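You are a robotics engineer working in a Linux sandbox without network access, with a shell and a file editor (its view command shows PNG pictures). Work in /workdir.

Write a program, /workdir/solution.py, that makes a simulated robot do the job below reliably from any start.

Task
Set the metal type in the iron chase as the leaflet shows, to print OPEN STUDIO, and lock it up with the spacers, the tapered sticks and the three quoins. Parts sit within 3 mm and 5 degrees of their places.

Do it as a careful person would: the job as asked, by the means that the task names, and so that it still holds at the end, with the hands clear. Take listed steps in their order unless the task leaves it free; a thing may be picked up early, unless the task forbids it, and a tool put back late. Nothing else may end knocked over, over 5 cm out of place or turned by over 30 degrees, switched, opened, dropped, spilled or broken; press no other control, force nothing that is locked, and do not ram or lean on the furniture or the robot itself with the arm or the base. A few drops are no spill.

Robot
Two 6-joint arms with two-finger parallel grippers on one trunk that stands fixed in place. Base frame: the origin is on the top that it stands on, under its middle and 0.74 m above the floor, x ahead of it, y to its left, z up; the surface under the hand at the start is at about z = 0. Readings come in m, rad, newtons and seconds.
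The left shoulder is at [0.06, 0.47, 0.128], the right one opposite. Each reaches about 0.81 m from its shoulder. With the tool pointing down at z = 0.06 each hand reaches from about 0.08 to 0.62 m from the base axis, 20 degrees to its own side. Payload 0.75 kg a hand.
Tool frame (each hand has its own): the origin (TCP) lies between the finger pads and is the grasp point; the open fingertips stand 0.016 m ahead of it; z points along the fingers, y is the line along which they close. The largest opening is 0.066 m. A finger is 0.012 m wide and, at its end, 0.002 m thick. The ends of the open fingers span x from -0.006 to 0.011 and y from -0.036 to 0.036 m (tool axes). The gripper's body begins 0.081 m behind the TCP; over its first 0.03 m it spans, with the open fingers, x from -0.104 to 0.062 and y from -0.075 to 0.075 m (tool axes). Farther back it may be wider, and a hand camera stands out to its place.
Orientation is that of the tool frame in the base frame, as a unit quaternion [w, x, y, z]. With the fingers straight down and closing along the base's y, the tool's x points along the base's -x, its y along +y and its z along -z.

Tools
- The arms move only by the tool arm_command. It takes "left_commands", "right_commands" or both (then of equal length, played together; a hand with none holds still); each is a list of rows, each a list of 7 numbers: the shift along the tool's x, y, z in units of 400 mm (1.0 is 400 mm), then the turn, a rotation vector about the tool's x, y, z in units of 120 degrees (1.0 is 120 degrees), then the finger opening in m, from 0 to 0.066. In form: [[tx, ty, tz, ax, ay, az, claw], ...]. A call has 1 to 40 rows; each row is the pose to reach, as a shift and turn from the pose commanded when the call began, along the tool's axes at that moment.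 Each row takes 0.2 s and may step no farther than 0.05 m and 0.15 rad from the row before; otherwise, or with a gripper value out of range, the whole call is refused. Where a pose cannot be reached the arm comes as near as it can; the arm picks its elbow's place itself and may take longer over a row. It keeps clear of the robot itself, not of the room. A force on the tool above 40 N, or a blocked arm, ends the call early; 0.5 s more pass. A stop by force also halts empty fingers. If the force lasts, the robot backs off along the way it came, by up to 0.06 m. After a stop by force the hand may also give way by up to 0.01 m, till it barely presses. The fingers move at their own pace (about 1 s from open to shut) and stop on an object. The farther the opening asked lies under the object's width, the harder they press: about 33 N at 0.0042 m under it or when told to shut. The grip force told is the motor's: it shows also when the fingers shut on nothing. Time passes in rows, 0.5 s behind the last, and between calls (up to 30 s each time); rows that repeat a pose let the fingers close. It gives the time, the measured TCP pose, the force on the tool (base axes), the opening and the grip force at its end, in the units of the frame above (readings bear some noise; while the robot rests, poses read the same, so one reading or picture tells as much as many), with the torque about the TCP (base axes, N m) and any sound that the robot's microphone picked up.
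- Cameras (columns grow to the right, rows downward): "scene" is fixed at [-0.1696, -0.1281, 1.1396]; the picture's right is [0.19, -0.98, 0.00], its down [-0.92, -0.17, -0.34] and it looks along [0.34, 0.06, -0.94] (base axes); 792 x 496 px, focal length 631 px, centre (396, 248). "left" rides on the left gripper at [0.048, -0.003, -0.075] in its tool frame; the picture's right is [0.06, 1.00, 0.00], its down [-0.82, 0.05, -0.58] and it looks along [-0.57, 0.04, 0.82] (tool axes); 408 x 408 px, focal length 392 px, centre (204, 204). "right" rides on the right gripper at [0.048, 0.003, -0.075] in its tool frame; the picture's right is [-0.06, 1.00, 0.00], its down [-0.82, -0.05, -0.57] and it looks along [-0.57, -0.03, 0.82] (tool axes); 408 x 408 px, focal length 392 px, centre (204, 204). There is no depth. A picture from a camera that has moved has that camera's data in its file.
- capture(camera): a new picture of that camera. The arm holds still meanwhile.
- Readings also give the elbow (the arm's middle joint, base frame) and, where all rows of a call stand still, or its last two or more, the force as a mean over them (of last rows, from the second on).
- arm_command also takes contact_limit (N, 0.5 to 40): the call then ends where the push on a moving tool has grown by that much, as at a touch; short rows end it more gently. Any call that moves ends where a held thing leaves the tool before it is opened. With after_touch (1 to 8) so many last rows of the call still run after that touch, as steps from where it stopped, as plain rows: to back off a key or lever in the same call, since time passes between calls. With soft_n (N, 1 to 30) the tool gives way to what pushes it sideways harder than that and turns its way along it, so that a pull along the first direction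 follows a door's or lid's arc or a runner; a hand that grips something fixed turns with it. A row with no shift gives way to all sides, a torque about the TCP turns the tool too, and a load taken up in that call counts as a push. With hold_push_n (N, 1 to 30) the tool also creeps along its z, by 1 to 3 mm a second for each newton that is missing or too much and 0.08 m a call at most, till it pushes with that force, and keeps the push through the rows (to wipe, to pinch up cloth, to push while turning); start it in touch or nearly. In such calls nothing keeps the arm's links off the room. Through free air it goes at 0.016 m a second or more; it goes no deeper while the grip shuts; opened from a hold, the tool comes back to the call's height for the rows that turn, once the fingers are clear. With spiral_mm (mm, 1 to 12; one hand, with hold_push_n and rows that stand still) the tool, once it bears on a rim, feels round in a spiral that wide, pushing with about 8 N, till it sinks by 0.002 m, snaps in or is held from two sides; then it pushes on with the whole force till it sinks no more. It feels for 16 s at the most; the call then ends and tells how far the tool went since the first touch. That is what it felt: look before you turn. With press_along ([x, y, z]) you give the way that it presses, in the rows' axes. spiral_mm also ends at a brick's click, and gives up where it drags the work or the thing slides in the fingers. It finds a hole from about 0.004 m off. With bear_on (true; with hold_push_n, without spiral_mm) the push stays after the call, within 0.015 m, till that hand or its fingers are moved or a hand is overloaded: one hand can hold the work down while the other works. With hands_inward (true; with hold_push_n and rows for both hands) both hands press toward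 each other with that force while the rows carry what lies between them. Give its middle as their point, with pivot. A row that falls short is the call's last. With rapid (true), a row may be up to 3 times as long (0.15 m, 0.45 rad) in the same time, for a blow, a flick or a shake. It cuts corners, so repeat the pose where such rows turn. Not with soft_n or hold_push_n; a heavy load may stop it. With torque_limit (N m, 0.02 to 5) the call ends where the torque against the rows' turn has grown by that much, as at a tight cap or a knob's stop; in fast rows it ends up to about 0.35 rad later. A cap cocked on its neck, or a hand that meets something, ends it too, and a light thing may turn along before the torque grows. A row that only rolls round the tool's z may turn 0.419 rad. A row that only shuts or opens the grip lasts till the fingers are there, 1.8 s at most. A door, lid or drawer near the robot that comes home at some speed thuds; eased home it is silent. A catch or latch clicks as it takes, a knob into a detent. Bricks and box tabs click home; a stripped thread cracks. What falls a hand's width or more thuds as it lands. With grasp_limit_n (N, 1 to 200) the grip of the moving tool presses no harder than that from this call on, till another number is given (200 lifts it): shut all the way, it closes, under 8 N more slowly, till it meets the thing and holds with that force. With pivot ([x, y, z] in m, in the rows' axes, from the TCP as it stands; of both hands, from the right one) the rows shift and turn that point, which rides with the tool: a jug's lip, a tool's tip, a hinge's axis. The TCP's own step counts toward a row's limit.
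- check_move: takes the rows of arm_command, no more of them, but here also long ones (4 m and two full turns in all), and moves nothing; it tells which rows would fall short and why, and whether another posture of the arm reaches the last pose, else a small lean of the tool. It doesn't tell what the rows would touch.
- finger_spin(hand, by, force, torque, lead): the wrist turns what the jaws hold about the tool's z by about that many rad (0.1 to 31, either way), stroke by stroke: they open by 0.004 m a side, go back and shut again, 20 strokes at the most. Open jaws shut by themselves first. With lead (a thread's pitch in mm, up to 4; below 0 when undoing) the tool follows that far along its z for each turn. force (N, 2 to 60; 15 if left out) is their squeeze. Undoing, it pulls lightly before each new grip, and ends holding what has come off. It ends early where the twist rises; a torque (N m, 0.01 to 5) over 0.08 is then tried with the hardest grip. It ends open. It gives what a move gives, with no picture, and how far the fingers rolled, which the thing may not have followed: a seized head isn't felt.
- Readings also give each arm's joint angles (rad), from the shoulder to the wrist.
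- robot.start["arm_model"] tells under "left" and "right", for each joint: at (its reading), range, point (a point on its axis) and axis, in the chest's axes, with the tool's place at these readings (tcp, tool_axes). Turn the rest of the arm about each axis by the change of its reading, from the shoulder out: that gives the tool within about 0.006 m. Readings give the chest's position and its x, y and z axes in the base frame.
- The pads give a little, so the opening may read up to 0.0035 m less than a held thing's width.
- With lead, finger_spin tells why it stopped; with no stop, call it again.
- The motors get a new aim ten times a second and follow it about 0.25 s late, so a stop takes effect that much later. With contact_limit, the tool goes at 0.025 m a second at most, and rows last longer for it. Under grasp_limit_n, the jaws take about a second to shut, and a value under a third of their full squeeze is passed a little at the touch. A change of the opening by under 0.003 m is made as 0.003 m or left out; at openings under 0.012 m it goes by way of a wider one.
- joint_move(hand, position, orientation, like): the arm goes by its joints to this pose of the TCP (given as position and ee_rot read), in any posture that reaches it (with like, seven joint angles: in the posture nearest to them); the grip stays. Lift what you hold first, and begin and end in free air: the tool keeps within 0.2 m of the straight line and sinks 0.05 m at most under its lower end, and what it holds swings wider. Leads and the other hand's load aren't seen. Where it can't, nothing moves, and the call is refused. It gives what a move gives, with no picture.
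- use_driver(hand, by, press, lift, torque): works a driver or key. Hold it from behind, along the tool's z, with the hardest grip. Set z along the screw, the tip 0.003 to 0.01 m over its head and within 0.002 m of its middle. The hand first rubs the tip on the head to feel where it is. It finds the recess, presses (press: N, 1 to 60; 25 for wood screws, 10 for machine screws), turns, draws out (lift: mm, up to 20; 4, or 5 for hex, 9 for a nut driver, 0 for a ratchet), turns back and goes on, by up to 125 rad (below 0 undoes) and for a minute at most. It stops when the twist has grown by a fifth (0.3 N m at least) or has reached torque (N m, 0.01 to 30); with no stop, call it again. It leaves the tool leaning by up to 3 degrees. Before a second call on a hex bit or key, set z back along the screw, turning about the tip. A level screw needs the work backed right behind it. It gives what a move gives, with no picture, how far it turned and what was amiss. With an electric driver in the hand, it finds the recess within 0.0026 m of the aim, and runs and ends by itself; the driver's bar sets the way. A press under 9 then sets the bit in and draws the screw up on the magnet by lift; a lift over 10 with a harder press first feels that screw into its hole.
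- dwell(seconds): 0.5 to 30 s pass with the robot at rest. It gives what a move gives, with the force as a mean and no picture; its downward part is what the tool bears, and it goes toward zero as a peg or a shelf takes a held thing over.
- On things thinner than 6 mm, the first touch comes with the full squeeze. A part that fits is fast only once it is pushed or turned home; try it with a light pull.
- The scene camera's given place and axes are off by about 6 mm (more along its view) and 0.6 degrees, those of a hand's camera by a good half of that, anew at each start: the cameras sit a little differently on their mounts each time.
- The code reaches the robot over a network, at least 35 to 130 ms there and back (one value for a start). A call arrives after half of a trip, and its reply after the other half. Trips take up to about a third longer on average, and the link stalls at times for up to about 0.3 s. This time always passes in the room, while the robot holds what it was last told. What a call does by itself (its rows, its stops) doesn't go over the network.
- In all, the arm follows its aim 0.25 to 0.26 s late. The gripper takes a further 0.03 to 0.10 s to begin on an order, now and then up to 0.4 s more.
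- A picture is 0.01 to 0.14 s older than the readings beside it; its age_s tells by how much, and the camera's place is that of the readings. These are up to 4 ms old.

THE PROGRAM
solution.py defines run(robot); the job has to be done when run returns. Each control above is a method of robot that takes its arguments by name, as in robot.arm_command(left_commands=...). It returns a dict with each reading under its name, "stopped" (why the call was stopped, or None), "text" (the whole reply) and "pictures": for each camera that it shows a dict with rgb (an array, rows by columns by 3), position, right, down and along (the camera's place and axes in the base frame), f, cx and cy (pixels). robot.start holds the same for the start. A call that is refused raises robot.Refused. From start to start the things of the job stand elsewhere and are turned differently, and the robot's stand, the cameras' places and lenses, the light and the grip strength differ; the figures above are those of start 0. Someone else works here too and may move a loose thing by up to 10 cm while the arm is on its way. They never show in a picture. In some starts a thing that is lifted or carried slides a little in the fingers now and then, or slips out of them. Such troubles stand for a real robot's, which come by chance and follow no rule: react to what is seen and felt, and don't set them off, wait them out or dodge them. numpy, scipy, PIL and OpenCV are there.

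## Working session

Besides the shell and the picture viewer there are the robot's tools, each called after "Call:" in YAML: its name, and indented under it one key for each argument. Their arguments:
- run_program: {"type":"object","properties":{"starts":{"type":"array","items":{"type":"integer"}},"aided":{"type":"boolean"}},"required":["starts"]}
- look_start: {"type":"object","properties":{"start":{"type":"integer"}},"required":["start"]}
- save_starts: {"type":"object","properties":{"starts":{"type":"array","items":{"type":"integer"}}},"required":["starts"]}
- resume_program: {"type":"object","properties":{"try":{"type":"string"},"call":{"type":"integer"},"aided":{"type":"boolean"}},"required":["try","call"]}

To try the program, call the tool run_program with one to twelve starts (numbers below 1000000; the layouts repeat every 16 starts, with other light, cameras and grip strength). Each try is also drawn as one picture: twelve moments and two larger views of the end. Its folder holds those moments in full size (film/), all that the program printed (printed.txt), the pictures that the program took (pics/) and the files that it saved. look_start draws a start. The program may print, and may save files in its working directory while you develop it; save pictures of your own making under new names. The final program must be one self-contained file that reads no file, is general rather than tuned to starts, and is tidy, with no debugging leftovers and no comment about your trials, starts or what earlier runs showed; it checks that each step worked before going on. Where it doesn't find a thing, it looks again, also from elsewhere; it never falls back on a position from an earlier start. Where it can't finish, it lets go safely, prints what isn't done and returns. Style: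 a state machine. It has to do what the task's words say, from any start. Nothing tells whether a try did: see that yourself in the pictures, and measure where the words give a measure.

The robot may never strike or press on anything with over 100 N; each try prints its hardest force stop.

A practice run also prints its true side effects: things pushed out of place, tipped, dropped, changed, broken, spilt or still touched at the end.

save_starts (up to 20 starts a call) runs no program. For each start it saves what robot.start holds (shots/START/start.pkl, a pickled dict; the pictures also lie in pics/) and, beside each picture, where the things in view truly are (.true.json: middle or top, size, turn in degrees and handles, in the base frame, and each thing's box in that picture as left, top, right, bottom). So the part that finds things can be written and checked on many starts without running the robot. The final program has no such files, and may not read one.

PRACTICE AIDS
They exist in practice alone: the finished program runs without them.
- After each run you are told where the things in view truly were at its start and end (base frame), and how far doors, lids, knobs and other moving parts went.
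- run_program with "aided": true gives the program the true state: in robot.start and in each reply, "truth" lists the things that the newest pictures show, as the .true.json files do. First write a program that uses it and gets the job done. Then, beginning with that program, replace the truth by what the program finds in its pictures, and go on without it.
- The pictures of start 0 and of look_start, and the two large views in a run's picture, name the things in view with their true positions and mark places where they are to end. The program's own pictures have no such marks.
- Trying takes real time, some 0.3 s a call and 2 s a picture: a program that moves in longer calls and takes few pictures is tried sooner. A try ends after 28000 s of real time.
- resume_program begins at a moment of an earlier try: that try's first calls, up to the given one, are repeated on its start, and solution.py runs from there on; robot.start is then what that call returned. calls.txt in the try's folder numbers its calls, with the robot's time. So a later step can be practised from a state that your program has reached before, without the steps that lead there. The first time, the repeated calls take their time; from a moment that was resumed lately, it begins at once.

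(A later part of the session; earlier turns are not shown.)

View /workdir/view/a.png

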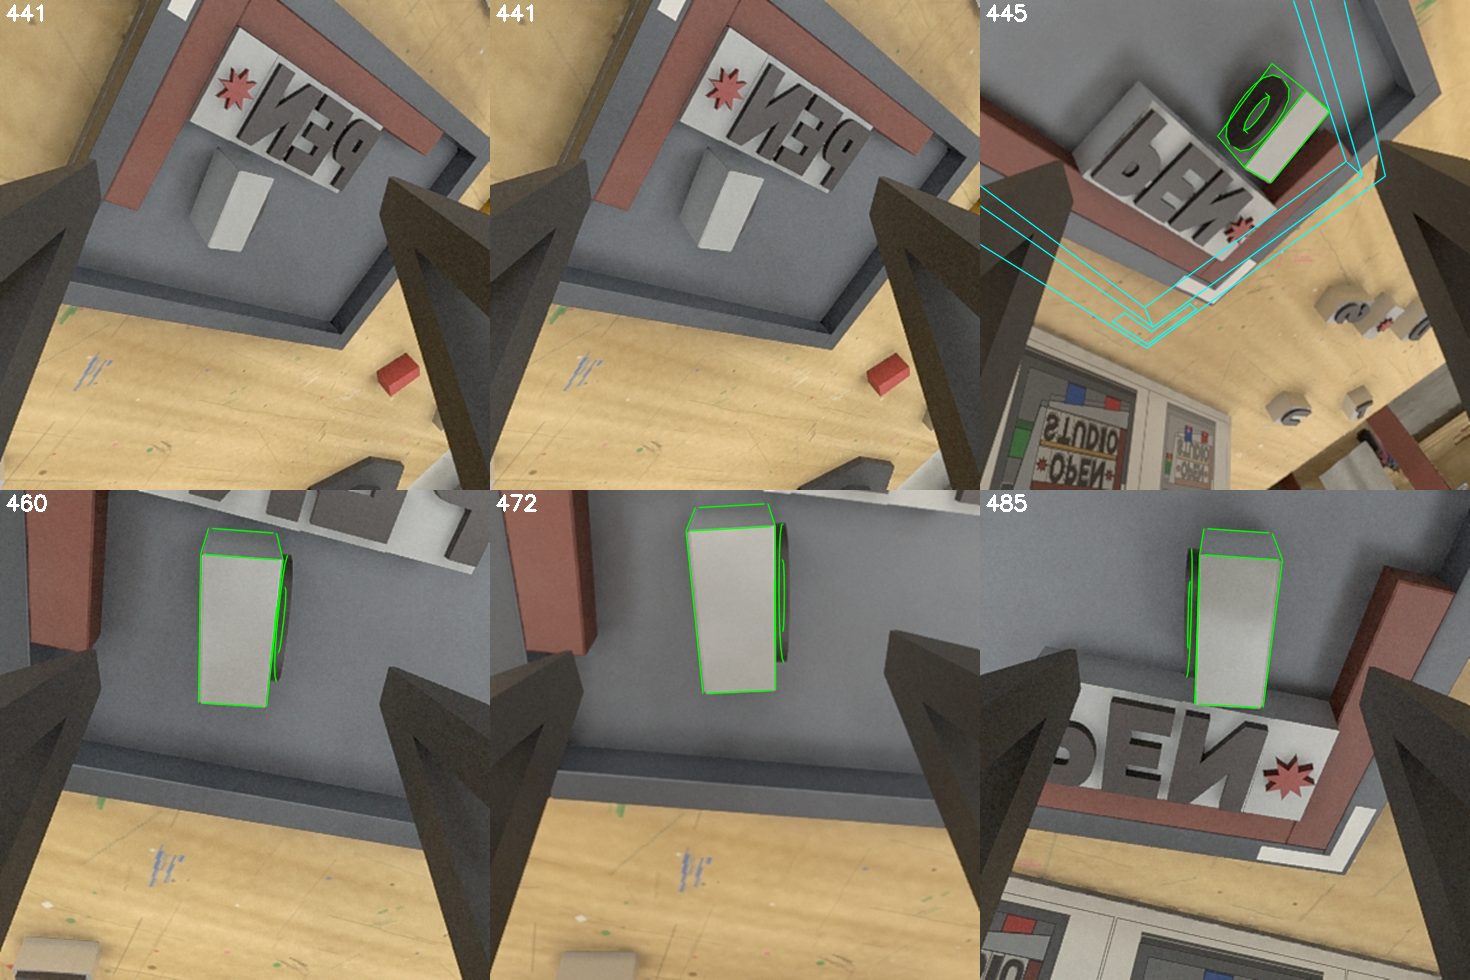

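```bash
cd /workdir && grep -ah " locate " runs/02[359]*/log.txt runs/03*/log.txt | sed 's/^[0-9]* locate //; s/\[(\([0-9]\), \(-*[0-9]*\), \([0-9.]*\)).*/\2 \3 f\1/' | awk '{print $3,$4,$5,$1,$2}' | sort -n | head -50 | tr '\n' '|'; echo; awk '/FAKE chase 16/{f=1} f' runs/034_start43/log.txt | grep -av "flip\|block s0\|spacer s0\|strip s0" | cut -c1-140 | head -50;  echo =====; awk '/FAKE chase 12/{f=1} f' runs/034_start46/log.txt | grep -av "flip" | cut -c1-140 | head -44
```

```text
-9 0.22 f1 short spacer|-9 0.23 f1 short spacer|-5 0.29 f1 short spacer|-5 0.3 f3 short spacer|-5 0.3 f3 short spacer|-3 0.25 f2 short spacer|-1 0.36 f1 short spacer|-1 0.38 f0 short spacer|0 0.25 f0 short spacer|0 0.35 f2 star block|0 0.39 f1 short spacer|[]   I block|[]   I block|[]   I block|[]   I block|[]   I block|[]   S block|[]   T block|[]   U block|[]   U block|[]   U block|[]   U block|[]   short spacer|[]   short spacer|[]   short spacer|[]   short spacer|[]   short spacer|[]   short spacer|[]   star block|[]   star block|2 0.45 f0 short spacer|2 0.5 f3 O block|3 0.43 f0 star block|3 0.45 f5 short spacer|3 0.47 f2 star block|3 0.51 f4 short spacer|4 0.41 f3 star block|4 0.49 f4 I block|4 0.51 f4 short spacer|5 0.42 f2 I block|5 0.42 f2 I block|5 0.49 f3 star block|5 0.5 f5 short spacer|5 0.71 f0 star block|5 0.74 f1 thin strip|7 0.46 f0 star block|9 0.63 f4 short spacer|9 0.64 f0 O block|9 0.7 f2 short spacer|10 0.51 f1 U block|
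745 PRINT FAKE chase 16 0.066 120 0
745 plan long stick right cost1.4 w21 lean0 
747 long stick s0.79 n11 d[ 0.  -0.2 -0. ][0. 0. 0.] 0.9884
750 grip r miss[-0.2  0.8 -0.3] F[-1.3  0.2  4.4] w21.6 0.02141
753 held s0.71 n10 d[0.1 0.5 0.3][0.6 0.  0.3] r miss[0.9 1.5 3.4] F[-3.9 -9.4 -4.4] w21.6
753 chase s0.15 n44 d[ 2.7 -1.3  0. ][ 0.   0.  -0.4]
753 PRINT Trouble: the chase is not where it was.
756 held s0.62 n10 d[ 0.4  0.  -0.7][1.4 0.1 0.4] r miss[0.4 1.2 3.6] F[-6.1 -9.9 -3.6] w21.6
756 room 3.5 -4.261e-16
761 over r miss[0.5 0.1 2. ] F[ 6.8 11.4 -6.8] w21.6
762 down r miss[ -1.8  -5.6 -16.8] F[-0.4 -1.3 19.5] w21.8
764 PRINT Trouble: the long stick did not come down on the bare table.
772 chase s0.12 n637 d[ 2.4 -0.6  0.1][ 0.  -0.   0.2]
772 long stick s0.38 n42 d[ 1.7 -2.9  0. ][-0.  0.  1.] 0.9653
848 PRINT Trouble: the chase is nowhere to be seen.
858 long stick s0.31 n62 d[-2.3 -4.   0. ][-0. -0.  1.] 0.9913
871 found chase 0.7874
892 locate long stick [(5, 32, 0.9), (4, 23, 0.83), (4, 23, 0.82), (4, 19, 0.8), (5, 9, 0.54), (3, 7, 0.52)]
892 chase s0.70 n330 d[-0.2  0.2  0.3][-0.1  0.  -0.1]
892 long stick s0.90 n47 d[ 0.  -0.1  0. ][ 0.  0. -0.] 0.9923
892 red quoin s0.88 n72 d[-0.1  0.2  0. ][ 0.   0.  -0.1] 0.9999
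892 plan long stick left cost2.0 w19 lean10 
894 long stick s0.88 n12 d[ 0.2 -0.4  0. ][ 0.   0.  -0.1] 0.9887
902 grip l miss[-1.6 -0.9  0.4] F[  7.1 -14.2   0.5] w19.0 0.01891
905 held s0.80 n10 d[-0.   0.4 -0.3][ 0.7 -0.3 -0.2] l miss[ 1.3 -1.8  5.9] F[-5.6 13.6 -3.2] w19.0
905 chase s0.75 n32 d[ 0.2 -0.2  0.3][0.  0.  0.2]
905 room 3.019 -2
910 over l miss[ 0.8  1.7 -7.3] F[-0.6  1.6 -7.1] w19.0
911 down l miss[ 0.  -0.1 -2.9] F[-0.6  0.6  0. ] w19.0
916 chase s0.91 n353 d[-0.4 -0.1  0.6][-0.   0.1 -0.2]
916 long stick s0.93 n18 d[ 3.4  1.  -0. ][ 0.   0.  -2.2] 0.9918
916 offset mean[16.4  1. ] max[19.5  1.4]
916 PRINT Trouble: no room to push the long stick.
925 chase s0.88 n696 d[0.3 0.1 0.9][-0.   0.1  0. ]
925 long stick s0.89 n59 d[0.2 0.2 0. ][-0.   0.  -0.3] 0.991
930 chase s0.92 n295 d[-0.2 -0.1  0.7][0.  0.2 0. ]
930 long stick s0.81 n24 d[ 0.3 -0.3 -0. ][ 0.  -0.   0.2] 0.9901
930 offset mean[16.8  0.9] max[20.1  1.3]
930 PRINT Trouble: no room to push the long stick.
940 chase s0.89 n629 d[0.  0.4 0.7][0.1 0.2 0.1]
940 long stick s0.83 n62 d[-0.2 -0.3 -0. ][ 0.   0.  -0.2] 0.9954
945 chase s0.93 n295 d[-0.1 -0.5  0.6][ 0.   0.2 -0.1]
945 long stick s0.80 n24 d[0.1 0.4 0. ][-0.  -0.   0.3] 0.9901
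945 offset mean[16.7  1. ] max[19.9  1.4]
945 PRINT Trouble: the long stick does not go home.
955 chase s0.89 n645 d[0.1 0.6 0.9][0.1 0.2 0.1]
955 long stick s0.84 n64 d[-0.2 -0.3  0. ][ 0.   0.  -0.2] 0.996
960 chase s0.92 n295 d[ 0.1 -0.7  0.5][-0.   0.2 -0.1]
960 long stick s0.81 n24 d[ 0.2  0.3 -0. ][-0. -0.  0.] 0.9893
960 offset mean[16.7  0.9] max[20.1  1.4]
=====
610 PRINT FAKE chase 12 0.072 280 9
610 plan U block left cost3.5 w28 lean0 stage[255.  15.]
614 U block s0.89 n52 d[0.1 0.1 0. ][-0.  0. -0.] 0.9885
620 grip l miss[-1.   0.7 -0.1] F[-5.4  2.3  1.2] w27.6 0.028
623 held s0.83 n39 d[ 0.3 -0.2  0.8][-0.   0.7 -0.1] l miss[ 1.1 -0.8  1.9] F[-4.3 10.  -3.6] w27.6
623 room 3.5 0
626 over l miss[-0.4  0.1  0.9] F[ 1.2 -0.5 -6.7] w27.6
627 down l miss[ -3.3   5.1 -23.9] F[-3.   7.2 27.6] w27.6
629 PRINT Trouble: the U block did not come down on the bare table.
638 chase s0.15 n415 d[-0.5 -2.3 -0.4][-0.1 -0.   1.1]
638 U block s0.23 n153 d[ 0.3 -1.5  0. ][ 0.  -0.   1.3] 1
648 found chase 0.7491
669 locate U block [(2, 19, 0.65), (0, 18, 0.62), (0, 12, 0.42), (2, 12, 0.42), (1, 9, 0.54), (3, 1, 0.35)]
669 chase s0.66 n723 d[0.5 0.1 0.4][0.1 0.1 0.1]
669 short spacer s0.79 n32 d[ 0.2  0.6 -0. ][-0.  -0.   0.1] 0.9562
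669 long spacer s0.89 n25 d[-0.2 -0.6  0. ][ 0.  -0.   0.2] 0.9525
669 star block s0.79 n104 d[-0.  -0.2  0. ][-0.   0.  -0.3] 0.9951
669 N block s0.77 n143 d[-0.  -0.5  0. ][-0.   0.  -0.2] 0.9938
669 E block s0.84 n138 d[-0.1 -0.4  0. ][ 0.   0.  -0.1] 0.9964
669 P block s0.80 n85 d[-0.  -0.1  0. ][ 0.  0. -0.] 0.9947
669 O block s0.83 n38 d[0.1 0.  0. ][-0.  -0.  -0.3] 0.9852
669 thin strip s0.84 n16 d[0.3 0.4 0. ][-0.  -0.   0.3] 0.8698
669 O block s0.90 n139 d[0.4 4.2 0. ][-0.   0.  -0.1] 0.9942
669 I block s0.72 n88 d[0.2 4.5 0. ][-0.  -0.   1.2] 0.9948
669 D block s0.82 n105 d[0.1 4.6 0. ][-0.  -0.   0.2] 0.9993
669 U block s0.65 n60 d[0. 0. 0.][-0.  -0.1  0. ] 1
674 chase s0.88 n91 d[ 0.  -0.   0.2][ 0.1 -0.  -0.1]
674 O block s0.92 n52 d[ 0.1  0.3 -0. ][-0. -0.  0.] 0.9921
674 offset mean[0.4 4.5] max[0.5 4.5]
674 PRINT Trouble: no room to push the O block.
684 chase s0.85 n438 d[-0.1 -0.3  0.3][ 0.2  0.1 -0. ]
684 short spacer s0.72 n41 d[ 0.3  0.6 -0. ][-0.  -0.  -0.2] 0.9412
684 star block s0.78 n100 d[-0.2 -0.2  0. ][-0.   0.   0.1] 0.9843
684 N block s0.77 n117 d[-0.2 -0.4  0. ][-0.   0.  -0.1] 0.9998
684 E block s0.75 n74 d[-0.2 -0.2  0. ][-0.   0.   0.2] 0.9994
684 P block s0.73 n70 d[-0.2  0.4  0. ][0.  0.  0.5] 0.9996
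684 thin strip s0.83 n9 d[-0.7 -0.6  0. ][-0.   0.   0.5] 0.9643
684 O block s0.90 n146 d[-0.1 -0.1  0. ][0.  0.  0.1] 0.9943
684 I block s0.82 n98 d[-0.   0.1  0. ][-0.   0.  -1.2] 0.9956
684 D block s0.86 n141 d[-0.   0.2  0. ][-0.   0.   0.4] 0.9988
684 U block s0.62 n77 d[-0.2  0.   0.1][ 0.   0.1 -0. ] 1
689 chase s0.90 n88 d[0.1 0.1 0.2][ 0.1 -0.  -0.1]
689 O block s0.94 n52 d[ 0.   0.2 -0. ][-0. -0.  0.] 0.992
689 offset mean[0.4 4.6] max[0.4 4.6]
```

```bash
cd /workdir && ls && wc -l src/* && cat build.sh
```

```text
__pycache__
ba.py
build.sh
dev
e1.py
e2.py
e3.py
exp_lib.py
fitk.py
kin0.py
lib.py
lib_v1.py
mont.py
pics
py
runs
shots
show.py
solution.py
solution_v1.py
src
src_v1
src_v2
start0
t.py
util.py
view
   127 src/10_base.py
    74 src/20_kin.py
    47 src/30_grip.py
    86 src/40_view.py
   103 src/45_calib.py
   167 src/50_shapes.py
   125 src/52_parts.py
   105 src/55_room.py
   136 src/56_fit.py
   161 src/57_search.py
   133 src/58_tumbled.py
   165 src/60_arm.py
   277 src/70_bench.py
   385 src/75_plan.py
   387 src/80_job.py
  2478 total
#!/bin/bash
# usage: build.sh [dev files...]
cd /workdir; cat src/*.py > lib.py; cat lib.py "$@" > solution.py; python3 -m py_compile solution.py; wc -l solution.py
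```

```bash
cd /workdir && cat src/52_parts.py src/56_fit.py
```

```text
# ---------------------------------------------------------------------------------------------
# The job as the leaflet shows it. Outlines are in millimetres from the chase's inner corner at
# the white mark: x runs down the page and y to the right
# ---------------------------------------------------------------------------------------------

BED, WALL, FLOOR, RIM = np.array([153, 209]), 14, 8 * MM, 24 * MM
# Colours of top faces: blueness and greenness against the table's.
GREY, BROWN, YELLOW = (0.58, 0.18), (-0.03, -0.29), (-0.53, -0.04)
GREEN, BLUE, RED = (0.68, 0.77), (1.43, 0.5), (-0.36, -0.69)


def loop(*numbers):
    return np.reshape(numbers, (-1, 2)).astype(float)


def mirrored(axis, *numbers):
    half = loop(*numbers)
    return np.r_[half, half[::-1] * np.where(np.arange(2) == axis, -1, 1)]


def half_turned(*numbers):
    return np.r_[loop(*numbers), -loop(*numbers)]


# Glyphs about their blocks' middles. Each loop has the glyph on its left.
STAR_ANGLES = np.arange(16) * np.pi / 8
GLYPHS = {
    'star': [np.c_[np.cos(STAR_ANGLES), np.sin(STAR_ANGLES)] * np.tile([9.5, 4.5], 8)[:, None]],
    'N': [half_turned(-18.5, -13.5, 18.5, -13.5, 18.5, -5.5, 0.8, 5.5, 18.5, 5.5)],
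    'E': [mirrored(0, 4.3, -8, 4.3, 2.5, 9.5, 2.5, 9.5, -10, 18.5, -10, 18.5, 10)],
    'P': [loop(-18.5, 10.8, -18.5, -2.5, -17.8, -5.2, -15.2, -8.5, -11.2, -10.4, -5, -11, 1.1, -9.9, 4.7, -7.6,
               6.6, -3.5, 6.6, 2.5, 18.5, 2.5, 18.5, 10.8), loop(-9.5, 2.5, -2.1, 2.5, -2.4, -1, -5.8, -2.5, -9.2, -1)],
    'O': [mirrored(0, 3, -12.9, 8.5, -12, 13.7, -9.7, 17.3, -5.5, 18.5, 0, 17.3, 5.5, 13.7, 9.7, 8.5, 12, 3, 12.9),
          mirrored(0, 2.3, 4.9, 6.6, 4.1, 9.4, 1.8, 9.4, -1.8, 6.6, -4.1, 2.3, -4.9)],
    'I': [rectangle(-18.5, -6, 37, 12)],
    'D': [mirrored(0, 0.5, -12, 10.3, -10.4, 16.4, -6.2, 18.5, 1.3, 18.5, 12),
          mirrored(0, 9.5, 4, 9.4, 0.4, 7.5, -2.5, 2, -3.7)],
    'U': [mirrored(1, 9.5, -1.3, 8, -3.1, 4.8, -4.3, -18.5, -4.4, -18.5, -12.5, 6, -12.4, 12.6, -10.6, 16.5, -7.2,
                   18.3, -2.7)],
    'T': [mirrored(1, -18.5, -11.6, -9, -11.6, -9, -4, 18.5, -4)],
    'S': [loop(-18.5, -0.7, -17.4, -5.1, -14.7, -8.3, -11.2, -9.8, -7, -10.2, -6.9, -3.2, -9, -2.7, -10.4, -1.3,
               -10, 1.9, -7.7, 2.6, -6.3, 1.5, -3.7, -5.4, -1.8, -8.4, 1.3, -10.2, 6.1, -10.9, 11.6, -10.1, 15.4, -8.2,
               17.6, -5.2, 18.5, 0.4, 17.4, 5.5, 15.9, 7.9, 13.3, 9.8, 9.7, 10.7, 5.9, 10.8, 5.9, 3.6, 9, 2.9,
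               10.1, 1.3, 9.8, -2, 7.2, -2.8, 5.7, -1.4, 2.7, 6.3, 0.7, 8.5, -2.7, 10.2, -8.6, 10.5, -13.2, 9.5,
               -16.2, 7.2, -18, 3.6)],
}
BLOCK_WIDTHS = {'star': 22, 'N': 30, 'E': 23, 'P': 24, 'O': 29, 'I': 15, 'D': 27, 'U': 28, 'T': 26, 'S': 25}


@dataclass(eq=False)
class Part:
    """A thing of the job. Its place is given in the chase's frame, its pose in the base frame.

    A reversible part may go in turned by half a turn. A quoin's wedge is the way out of its slot.
    The pose of a lost part tells only where to begin looking. Mishaps are the arms and grasps
    with which something went wrong.
    """
    name: str
    shape: Shape
    colour: tuple
    place: np.ndarray = None
    reversible: bool = False
    wedge: tuple = None
    pose: np.ndarray = field(default_factory=lambda: shift(0.3))
    lost: bool = True
    dropped: bool = False
    mishaps: list = field(default_factory=list)

    @property
    def solids(self):
        return self.shape.wire.solids @ inverse(self.pose)

    @property
    def top(self):
        return carry(self.pose, self.shape.corners)[:, 2].max() + self.shape.relief

    @property
    def upright(self):
        return self.shape.facing(self.pose, UP) == Shape.TOP

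    @property
    def plain(self):
        """Whether it is a plain bar, the same either way up."""
        return self.reversible and not self.shape.marks

    def lay(self, pose):
        """Notes where the part has been found."""
        upside_down = self.shape.facing(pose, UP) == Shape.BOTTOM
        self.pose, self.lost = pose @ self.shape.rests[Shape.TOP] if upside_down and self.plain else pose, False


def make_chase():
    inner = rectangle(*-BED / 2, *BED) * MM
    outer = rectangle(*-BED / 2 - WALL, *BED + 2 * WALL) * MM
    white = outer[0] + loop(2.6, 2.6, 2.6, 40, 11, 40, 11, 11, 40, 11, 40, 2.6) * MM
    return Part('chase', Shape(outer, RIM, [white], hollow=inner, floor=FLOOR), GREY)


def make_part(name, outline, height, colour, reversible=False, glyph=(), wedge=None):
    middle = outline.mean(0)
    shape = Shape((outline - middle) * MM, height * MM, [points * MM for points in glyph], 3 * MM if glyph else 0.0)
    return Part(name, shape, colour, shift(*(middle - BED / 2) * MM, FLOOR), reversible, wedge)


def make_row(top, signs):
    lefts = 17 + np.cumsum([0] + [BLOCK_WIDTHS[sign] for sign in signs])
    return [make_part(f'{sign} block', rectangle(top, left, 42, BLOCK_WIDTHS[sign]), 20, GREY,
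                      sign in ('star', 'N', 'O', 'I'), GLYPHS[sign]) for sign, left in zip(signs, lefts)]


def make_parts():
    """The parts in the order in which they go in."""
    return [
        make_part('short spacer', rectangle(0, 0, 108, 17), 16, BROWN, True),
        make_part('long spacer', rectangle(0, 17, 17, 149), 16, BROWN, True),
        *make_row(17, ['star', 'N', 'E', 'P', 'O', 'star']),
        make_part('thin strip', rectangle(59, 17, 8, 149), 16, YELLOW, True),
        *make_row(67, 'OIDUTS'),
        make_part('short stick', loop(0, 167, 108, 167, 108, 178.2, 0, 191.7), 16, GREY),
        make_part('long stick', loop(109, 0, 139, 0, 118.25, 166, 109, 166), 16, GREY),
        make_part('green quoin', loop(40, 187.9, 76, 183.4, 76, 209, 40, 209), 20, GREEN, wedge=(1, -1 / 16)),
        make_part('red quoin', loop(136.5, 24.5, 153, 24.5, 153, 60.5, 132, 60.5), 20, RED, wedge=(-1 / 16, 1)),
        make_part('blue quoin', loop(126.5, 104.5, 153, 104.5, 153, 140.5, 122, 140.5), 20, BLUE, wedge=(-1 / 16, 1))]


# ---------------------------------------------------------------------------------------------
# Fitting a wire to the edges in pictures
# ---------------------------------------------------------------------------------------------

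class Trace:
    """How strong an edge the pictures show at and beside each visible piece of a wire."""

    STEPS = np.arange(-30, 31)
    ALONG = np.array([0.15, 0.38, 0.62, 0.85])[:, None, None]

    def __init__(self, wire, pose, views, solids, reach):
        solids = np.concatenate([solids, wire.solids @ inverse(pose)])
        columns = zip(*[self.profiles(wire, pose, view, solids, reach) for view in views])
        contrast, self.slopes, self.steps, self.weights, self.on_mark = map(np.concatenate, columns)
        highest = maximum_filter1d(contrast, 7, axis=1)
        self.strength = contrast * highest / (highest ** 2 + 0.07 ** 2)
        self.peaks = np.where(contrast >= maximum_filter1d(contrast, 3, axis=1), self.strength, 0)
        self.offsets = self.steps[:, None] * self.STEPS[2:-2]

    def profiles(self, wire, pose, view, solids, reach):
        pieces = wire.pieces(carry(inverse(pose), view.eye[None])[0])
        ends = view.pixels(carry(pose, pieces))
        length = norm(ends[:, 1] - ends[:, 0])
        seen = (wire.weights > 0) & (length > 1.5) & (sample(view.room, ends).min(1) > 5)
        seen[seen] = ~hidden(carry(pose, pieces[seen].mean(1)), view.eye, solids)
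        pieces, ends, length, on_mark = pieces[seen], ends[seen], length[seen], wire.on_mark[seen]
        along = ends[:, 1] - ends[:, 0]
        across = np.c_[-along[:, 1], along[:, 0]] / length[:, None]
        moved = view.pixels(carry(pose @ screw(np.eye(7, 6) * 1e-6), pieces.mean(1)))
        slopes = ((moved[:6] - moved[6]) * across).sum(-1).T / 1e-6
        steps = np.maximum(0.5, np.abs(slopes) @ reach / 28)
        pixels = (ends[:, None, None, 0] + along[:, None, None] * self.ALONG
                  + (across * steps[:, None])[:, None, None] * self.STEPS[:, None])
        colours = sample(view.smooth, pixels).mean(1)
        change = (colours[:, 4:] - colours[:, :-4]) / (colours.mean((1, 2))[:, None, None] + 10)
        contrast = np.where(on_mark[:, None], np.maximum(change[..., 1] * 0.6, 0), norm(change) / np.sqrt(3))
        contrast *= sample(view.room, pixels[:, 1, 2:-2]) > 3 + 2 * steps[:, None]
        return contrast, slopes, steps, wire.weights[seen] * np.minimum(length / 8, 1), on_mark

    def at(self, twists):
        """Each piece's edge strength with the wire moved by each of these twists."""
        columns = np.rint(twists @ self.slopes.T / self.steps).astype(int) + len(self.STEPS) // 2 - 2
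        return self.strength[np.arange(len(self.steps)), np.clip(columns, 0, len(self.STEPS) - 5)]

    def search(self, reach):
        """The best twist on a grid within reach."""
        twists = grid(*[np.linspace(-limit, limit, 11) if limit else [0.0] for limit in reach])
        pull = ((twists / np.maximum(reach, 1e-9)) ** 2).sum(1)
        return twists[np.argmax((self.at(twists) @ self.weights + 1) * (1 - 0.02 * pull))]

    def solve(self, gone, spread):
        """The twist that lays the pieces on their nearest edges, for a wire that has gone so far already."""
        twist, rows = np.zeros(6), np.arange(len(self.steps))
        for width in (2.5, 1.8, 1.2, 1.0):
            misses = self.offsets - (self.slopes @ twist)[:, None]
            belief = self.peaks / (1 + (misses / width) ** 2) ** 2
            best = belief.argmax(1)
            weighted = self.slopes.T * belief[rows, best] * self.weights
            twist = np.linalg.solve(weighted @ self.slopes + np.diag(spread ** -2),
                                    weighted @ self.offsets[rows, best] - gone / spread ** 2)
        return twist

    def agreement(self, twist):
        """How well each piece lies on an edge, from 0 to 1."""
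        return (self.peaks * (np.abs(self.offsets - (self.slopes @ twist)[:, None]) < 1.3)).max(1, initial=0)


@dataclass
class Fit:
    """A fitted pose, with the agreement and the weight of each piece that shows."""
    pose: np.ndarray
    agreement: np.ndarray
    weights: np.ndarray
    on_mark: np.ndarray

    @property
    def shown(self):
        return self.weights.sum()

    @property
    def score(self):
        """The mean agreement, from 0 to 1. A mark counts for more than the box."""
        weights = self.weights * np.where(self.on_mark, 1.6, 1)
        return float(self.agreement @ weights / (weights.sum() + 1))

    @property
    def evidence(self):
        """How much speaks for the pose, less how much speaks against it."""
        return (self.agreement - 0.4) @ self.weights


def fit_wire(wire, pose, views, solids, reach, spread=None):
    """Refines a pose. It is searched for within reach, and then let go as far as spread allows."""
    spread = np.maximum(reach if spread is None else spread, 1e-7)
    start = pose
    for share in (1, 0.3) if reach.any() else ():
        pose = pose @ screw(Trace(wire, pose, views, solids, reach * share).search(reach * share))
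    for _ in range(2):
        trace = Trace(wire, pose, views, solids, np.zeros(6))
        twist = trace.solve(unscrew(inverse(start) @ pose), spread)
        pose = pose @ screw(twist)
    return Fit(pose, trace.agreement(twist), trace.weights, trace.on_mark)


def fit_flat(shape, pose, views, solids, distance):
    """Refines a pose by sliding and turning it on the level. A bar is looked for farther along its length."""
    ground = flattened(shape.ground(pose))
    lying = inverse(ground) @ pose
    size = np.ptp(carry(lying, shape.corners), axis=0)[:2]
    reach = np.r_[distance * np.where(size > 3 * size[::-1], 2, 1), 0, 0, 0, min(2 * distance / norm(size), 12 * DEG)]
    fit = fit_wire(shape.wire.moved(lying), ground, views, solids, reach)
    return replace(fit, pose=fit.pose @ lying)


def likeness(colours, colour):
    return 1 / (1 + (norm(colours - np.array(colour)) / (0.2 + 0.15 * norm(colour))) ** 4)


def colour_match(part, pose, views, solids):
    """How like the part's colour its uppermost face shows at this pose, from 0 to 1."""
    points = carry(pose, part.shape.face_points(part.shape.facing(pose, UP)))
    likes = [0.0]
    for view in views:
        pixels = view.pixels(points)
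        seen = (sample(view.room, pixels) > 5) & ~hidden(points, view.eye, solids)
        if seen.any():
            likes.append(likeness(sample(view.tint, pixels[seen]), part.colour).mean())
    return max(likes)


def overlap(shape, pose, solids):
    """How deep a shape at this pose would lie in these solids."""
    rim = shape.rim(4 * MM, shape.height / 2)
    return -gap_to(carry(pose, np.r_[rim, (rim + shape.middle) / 2]), solids).min()
```

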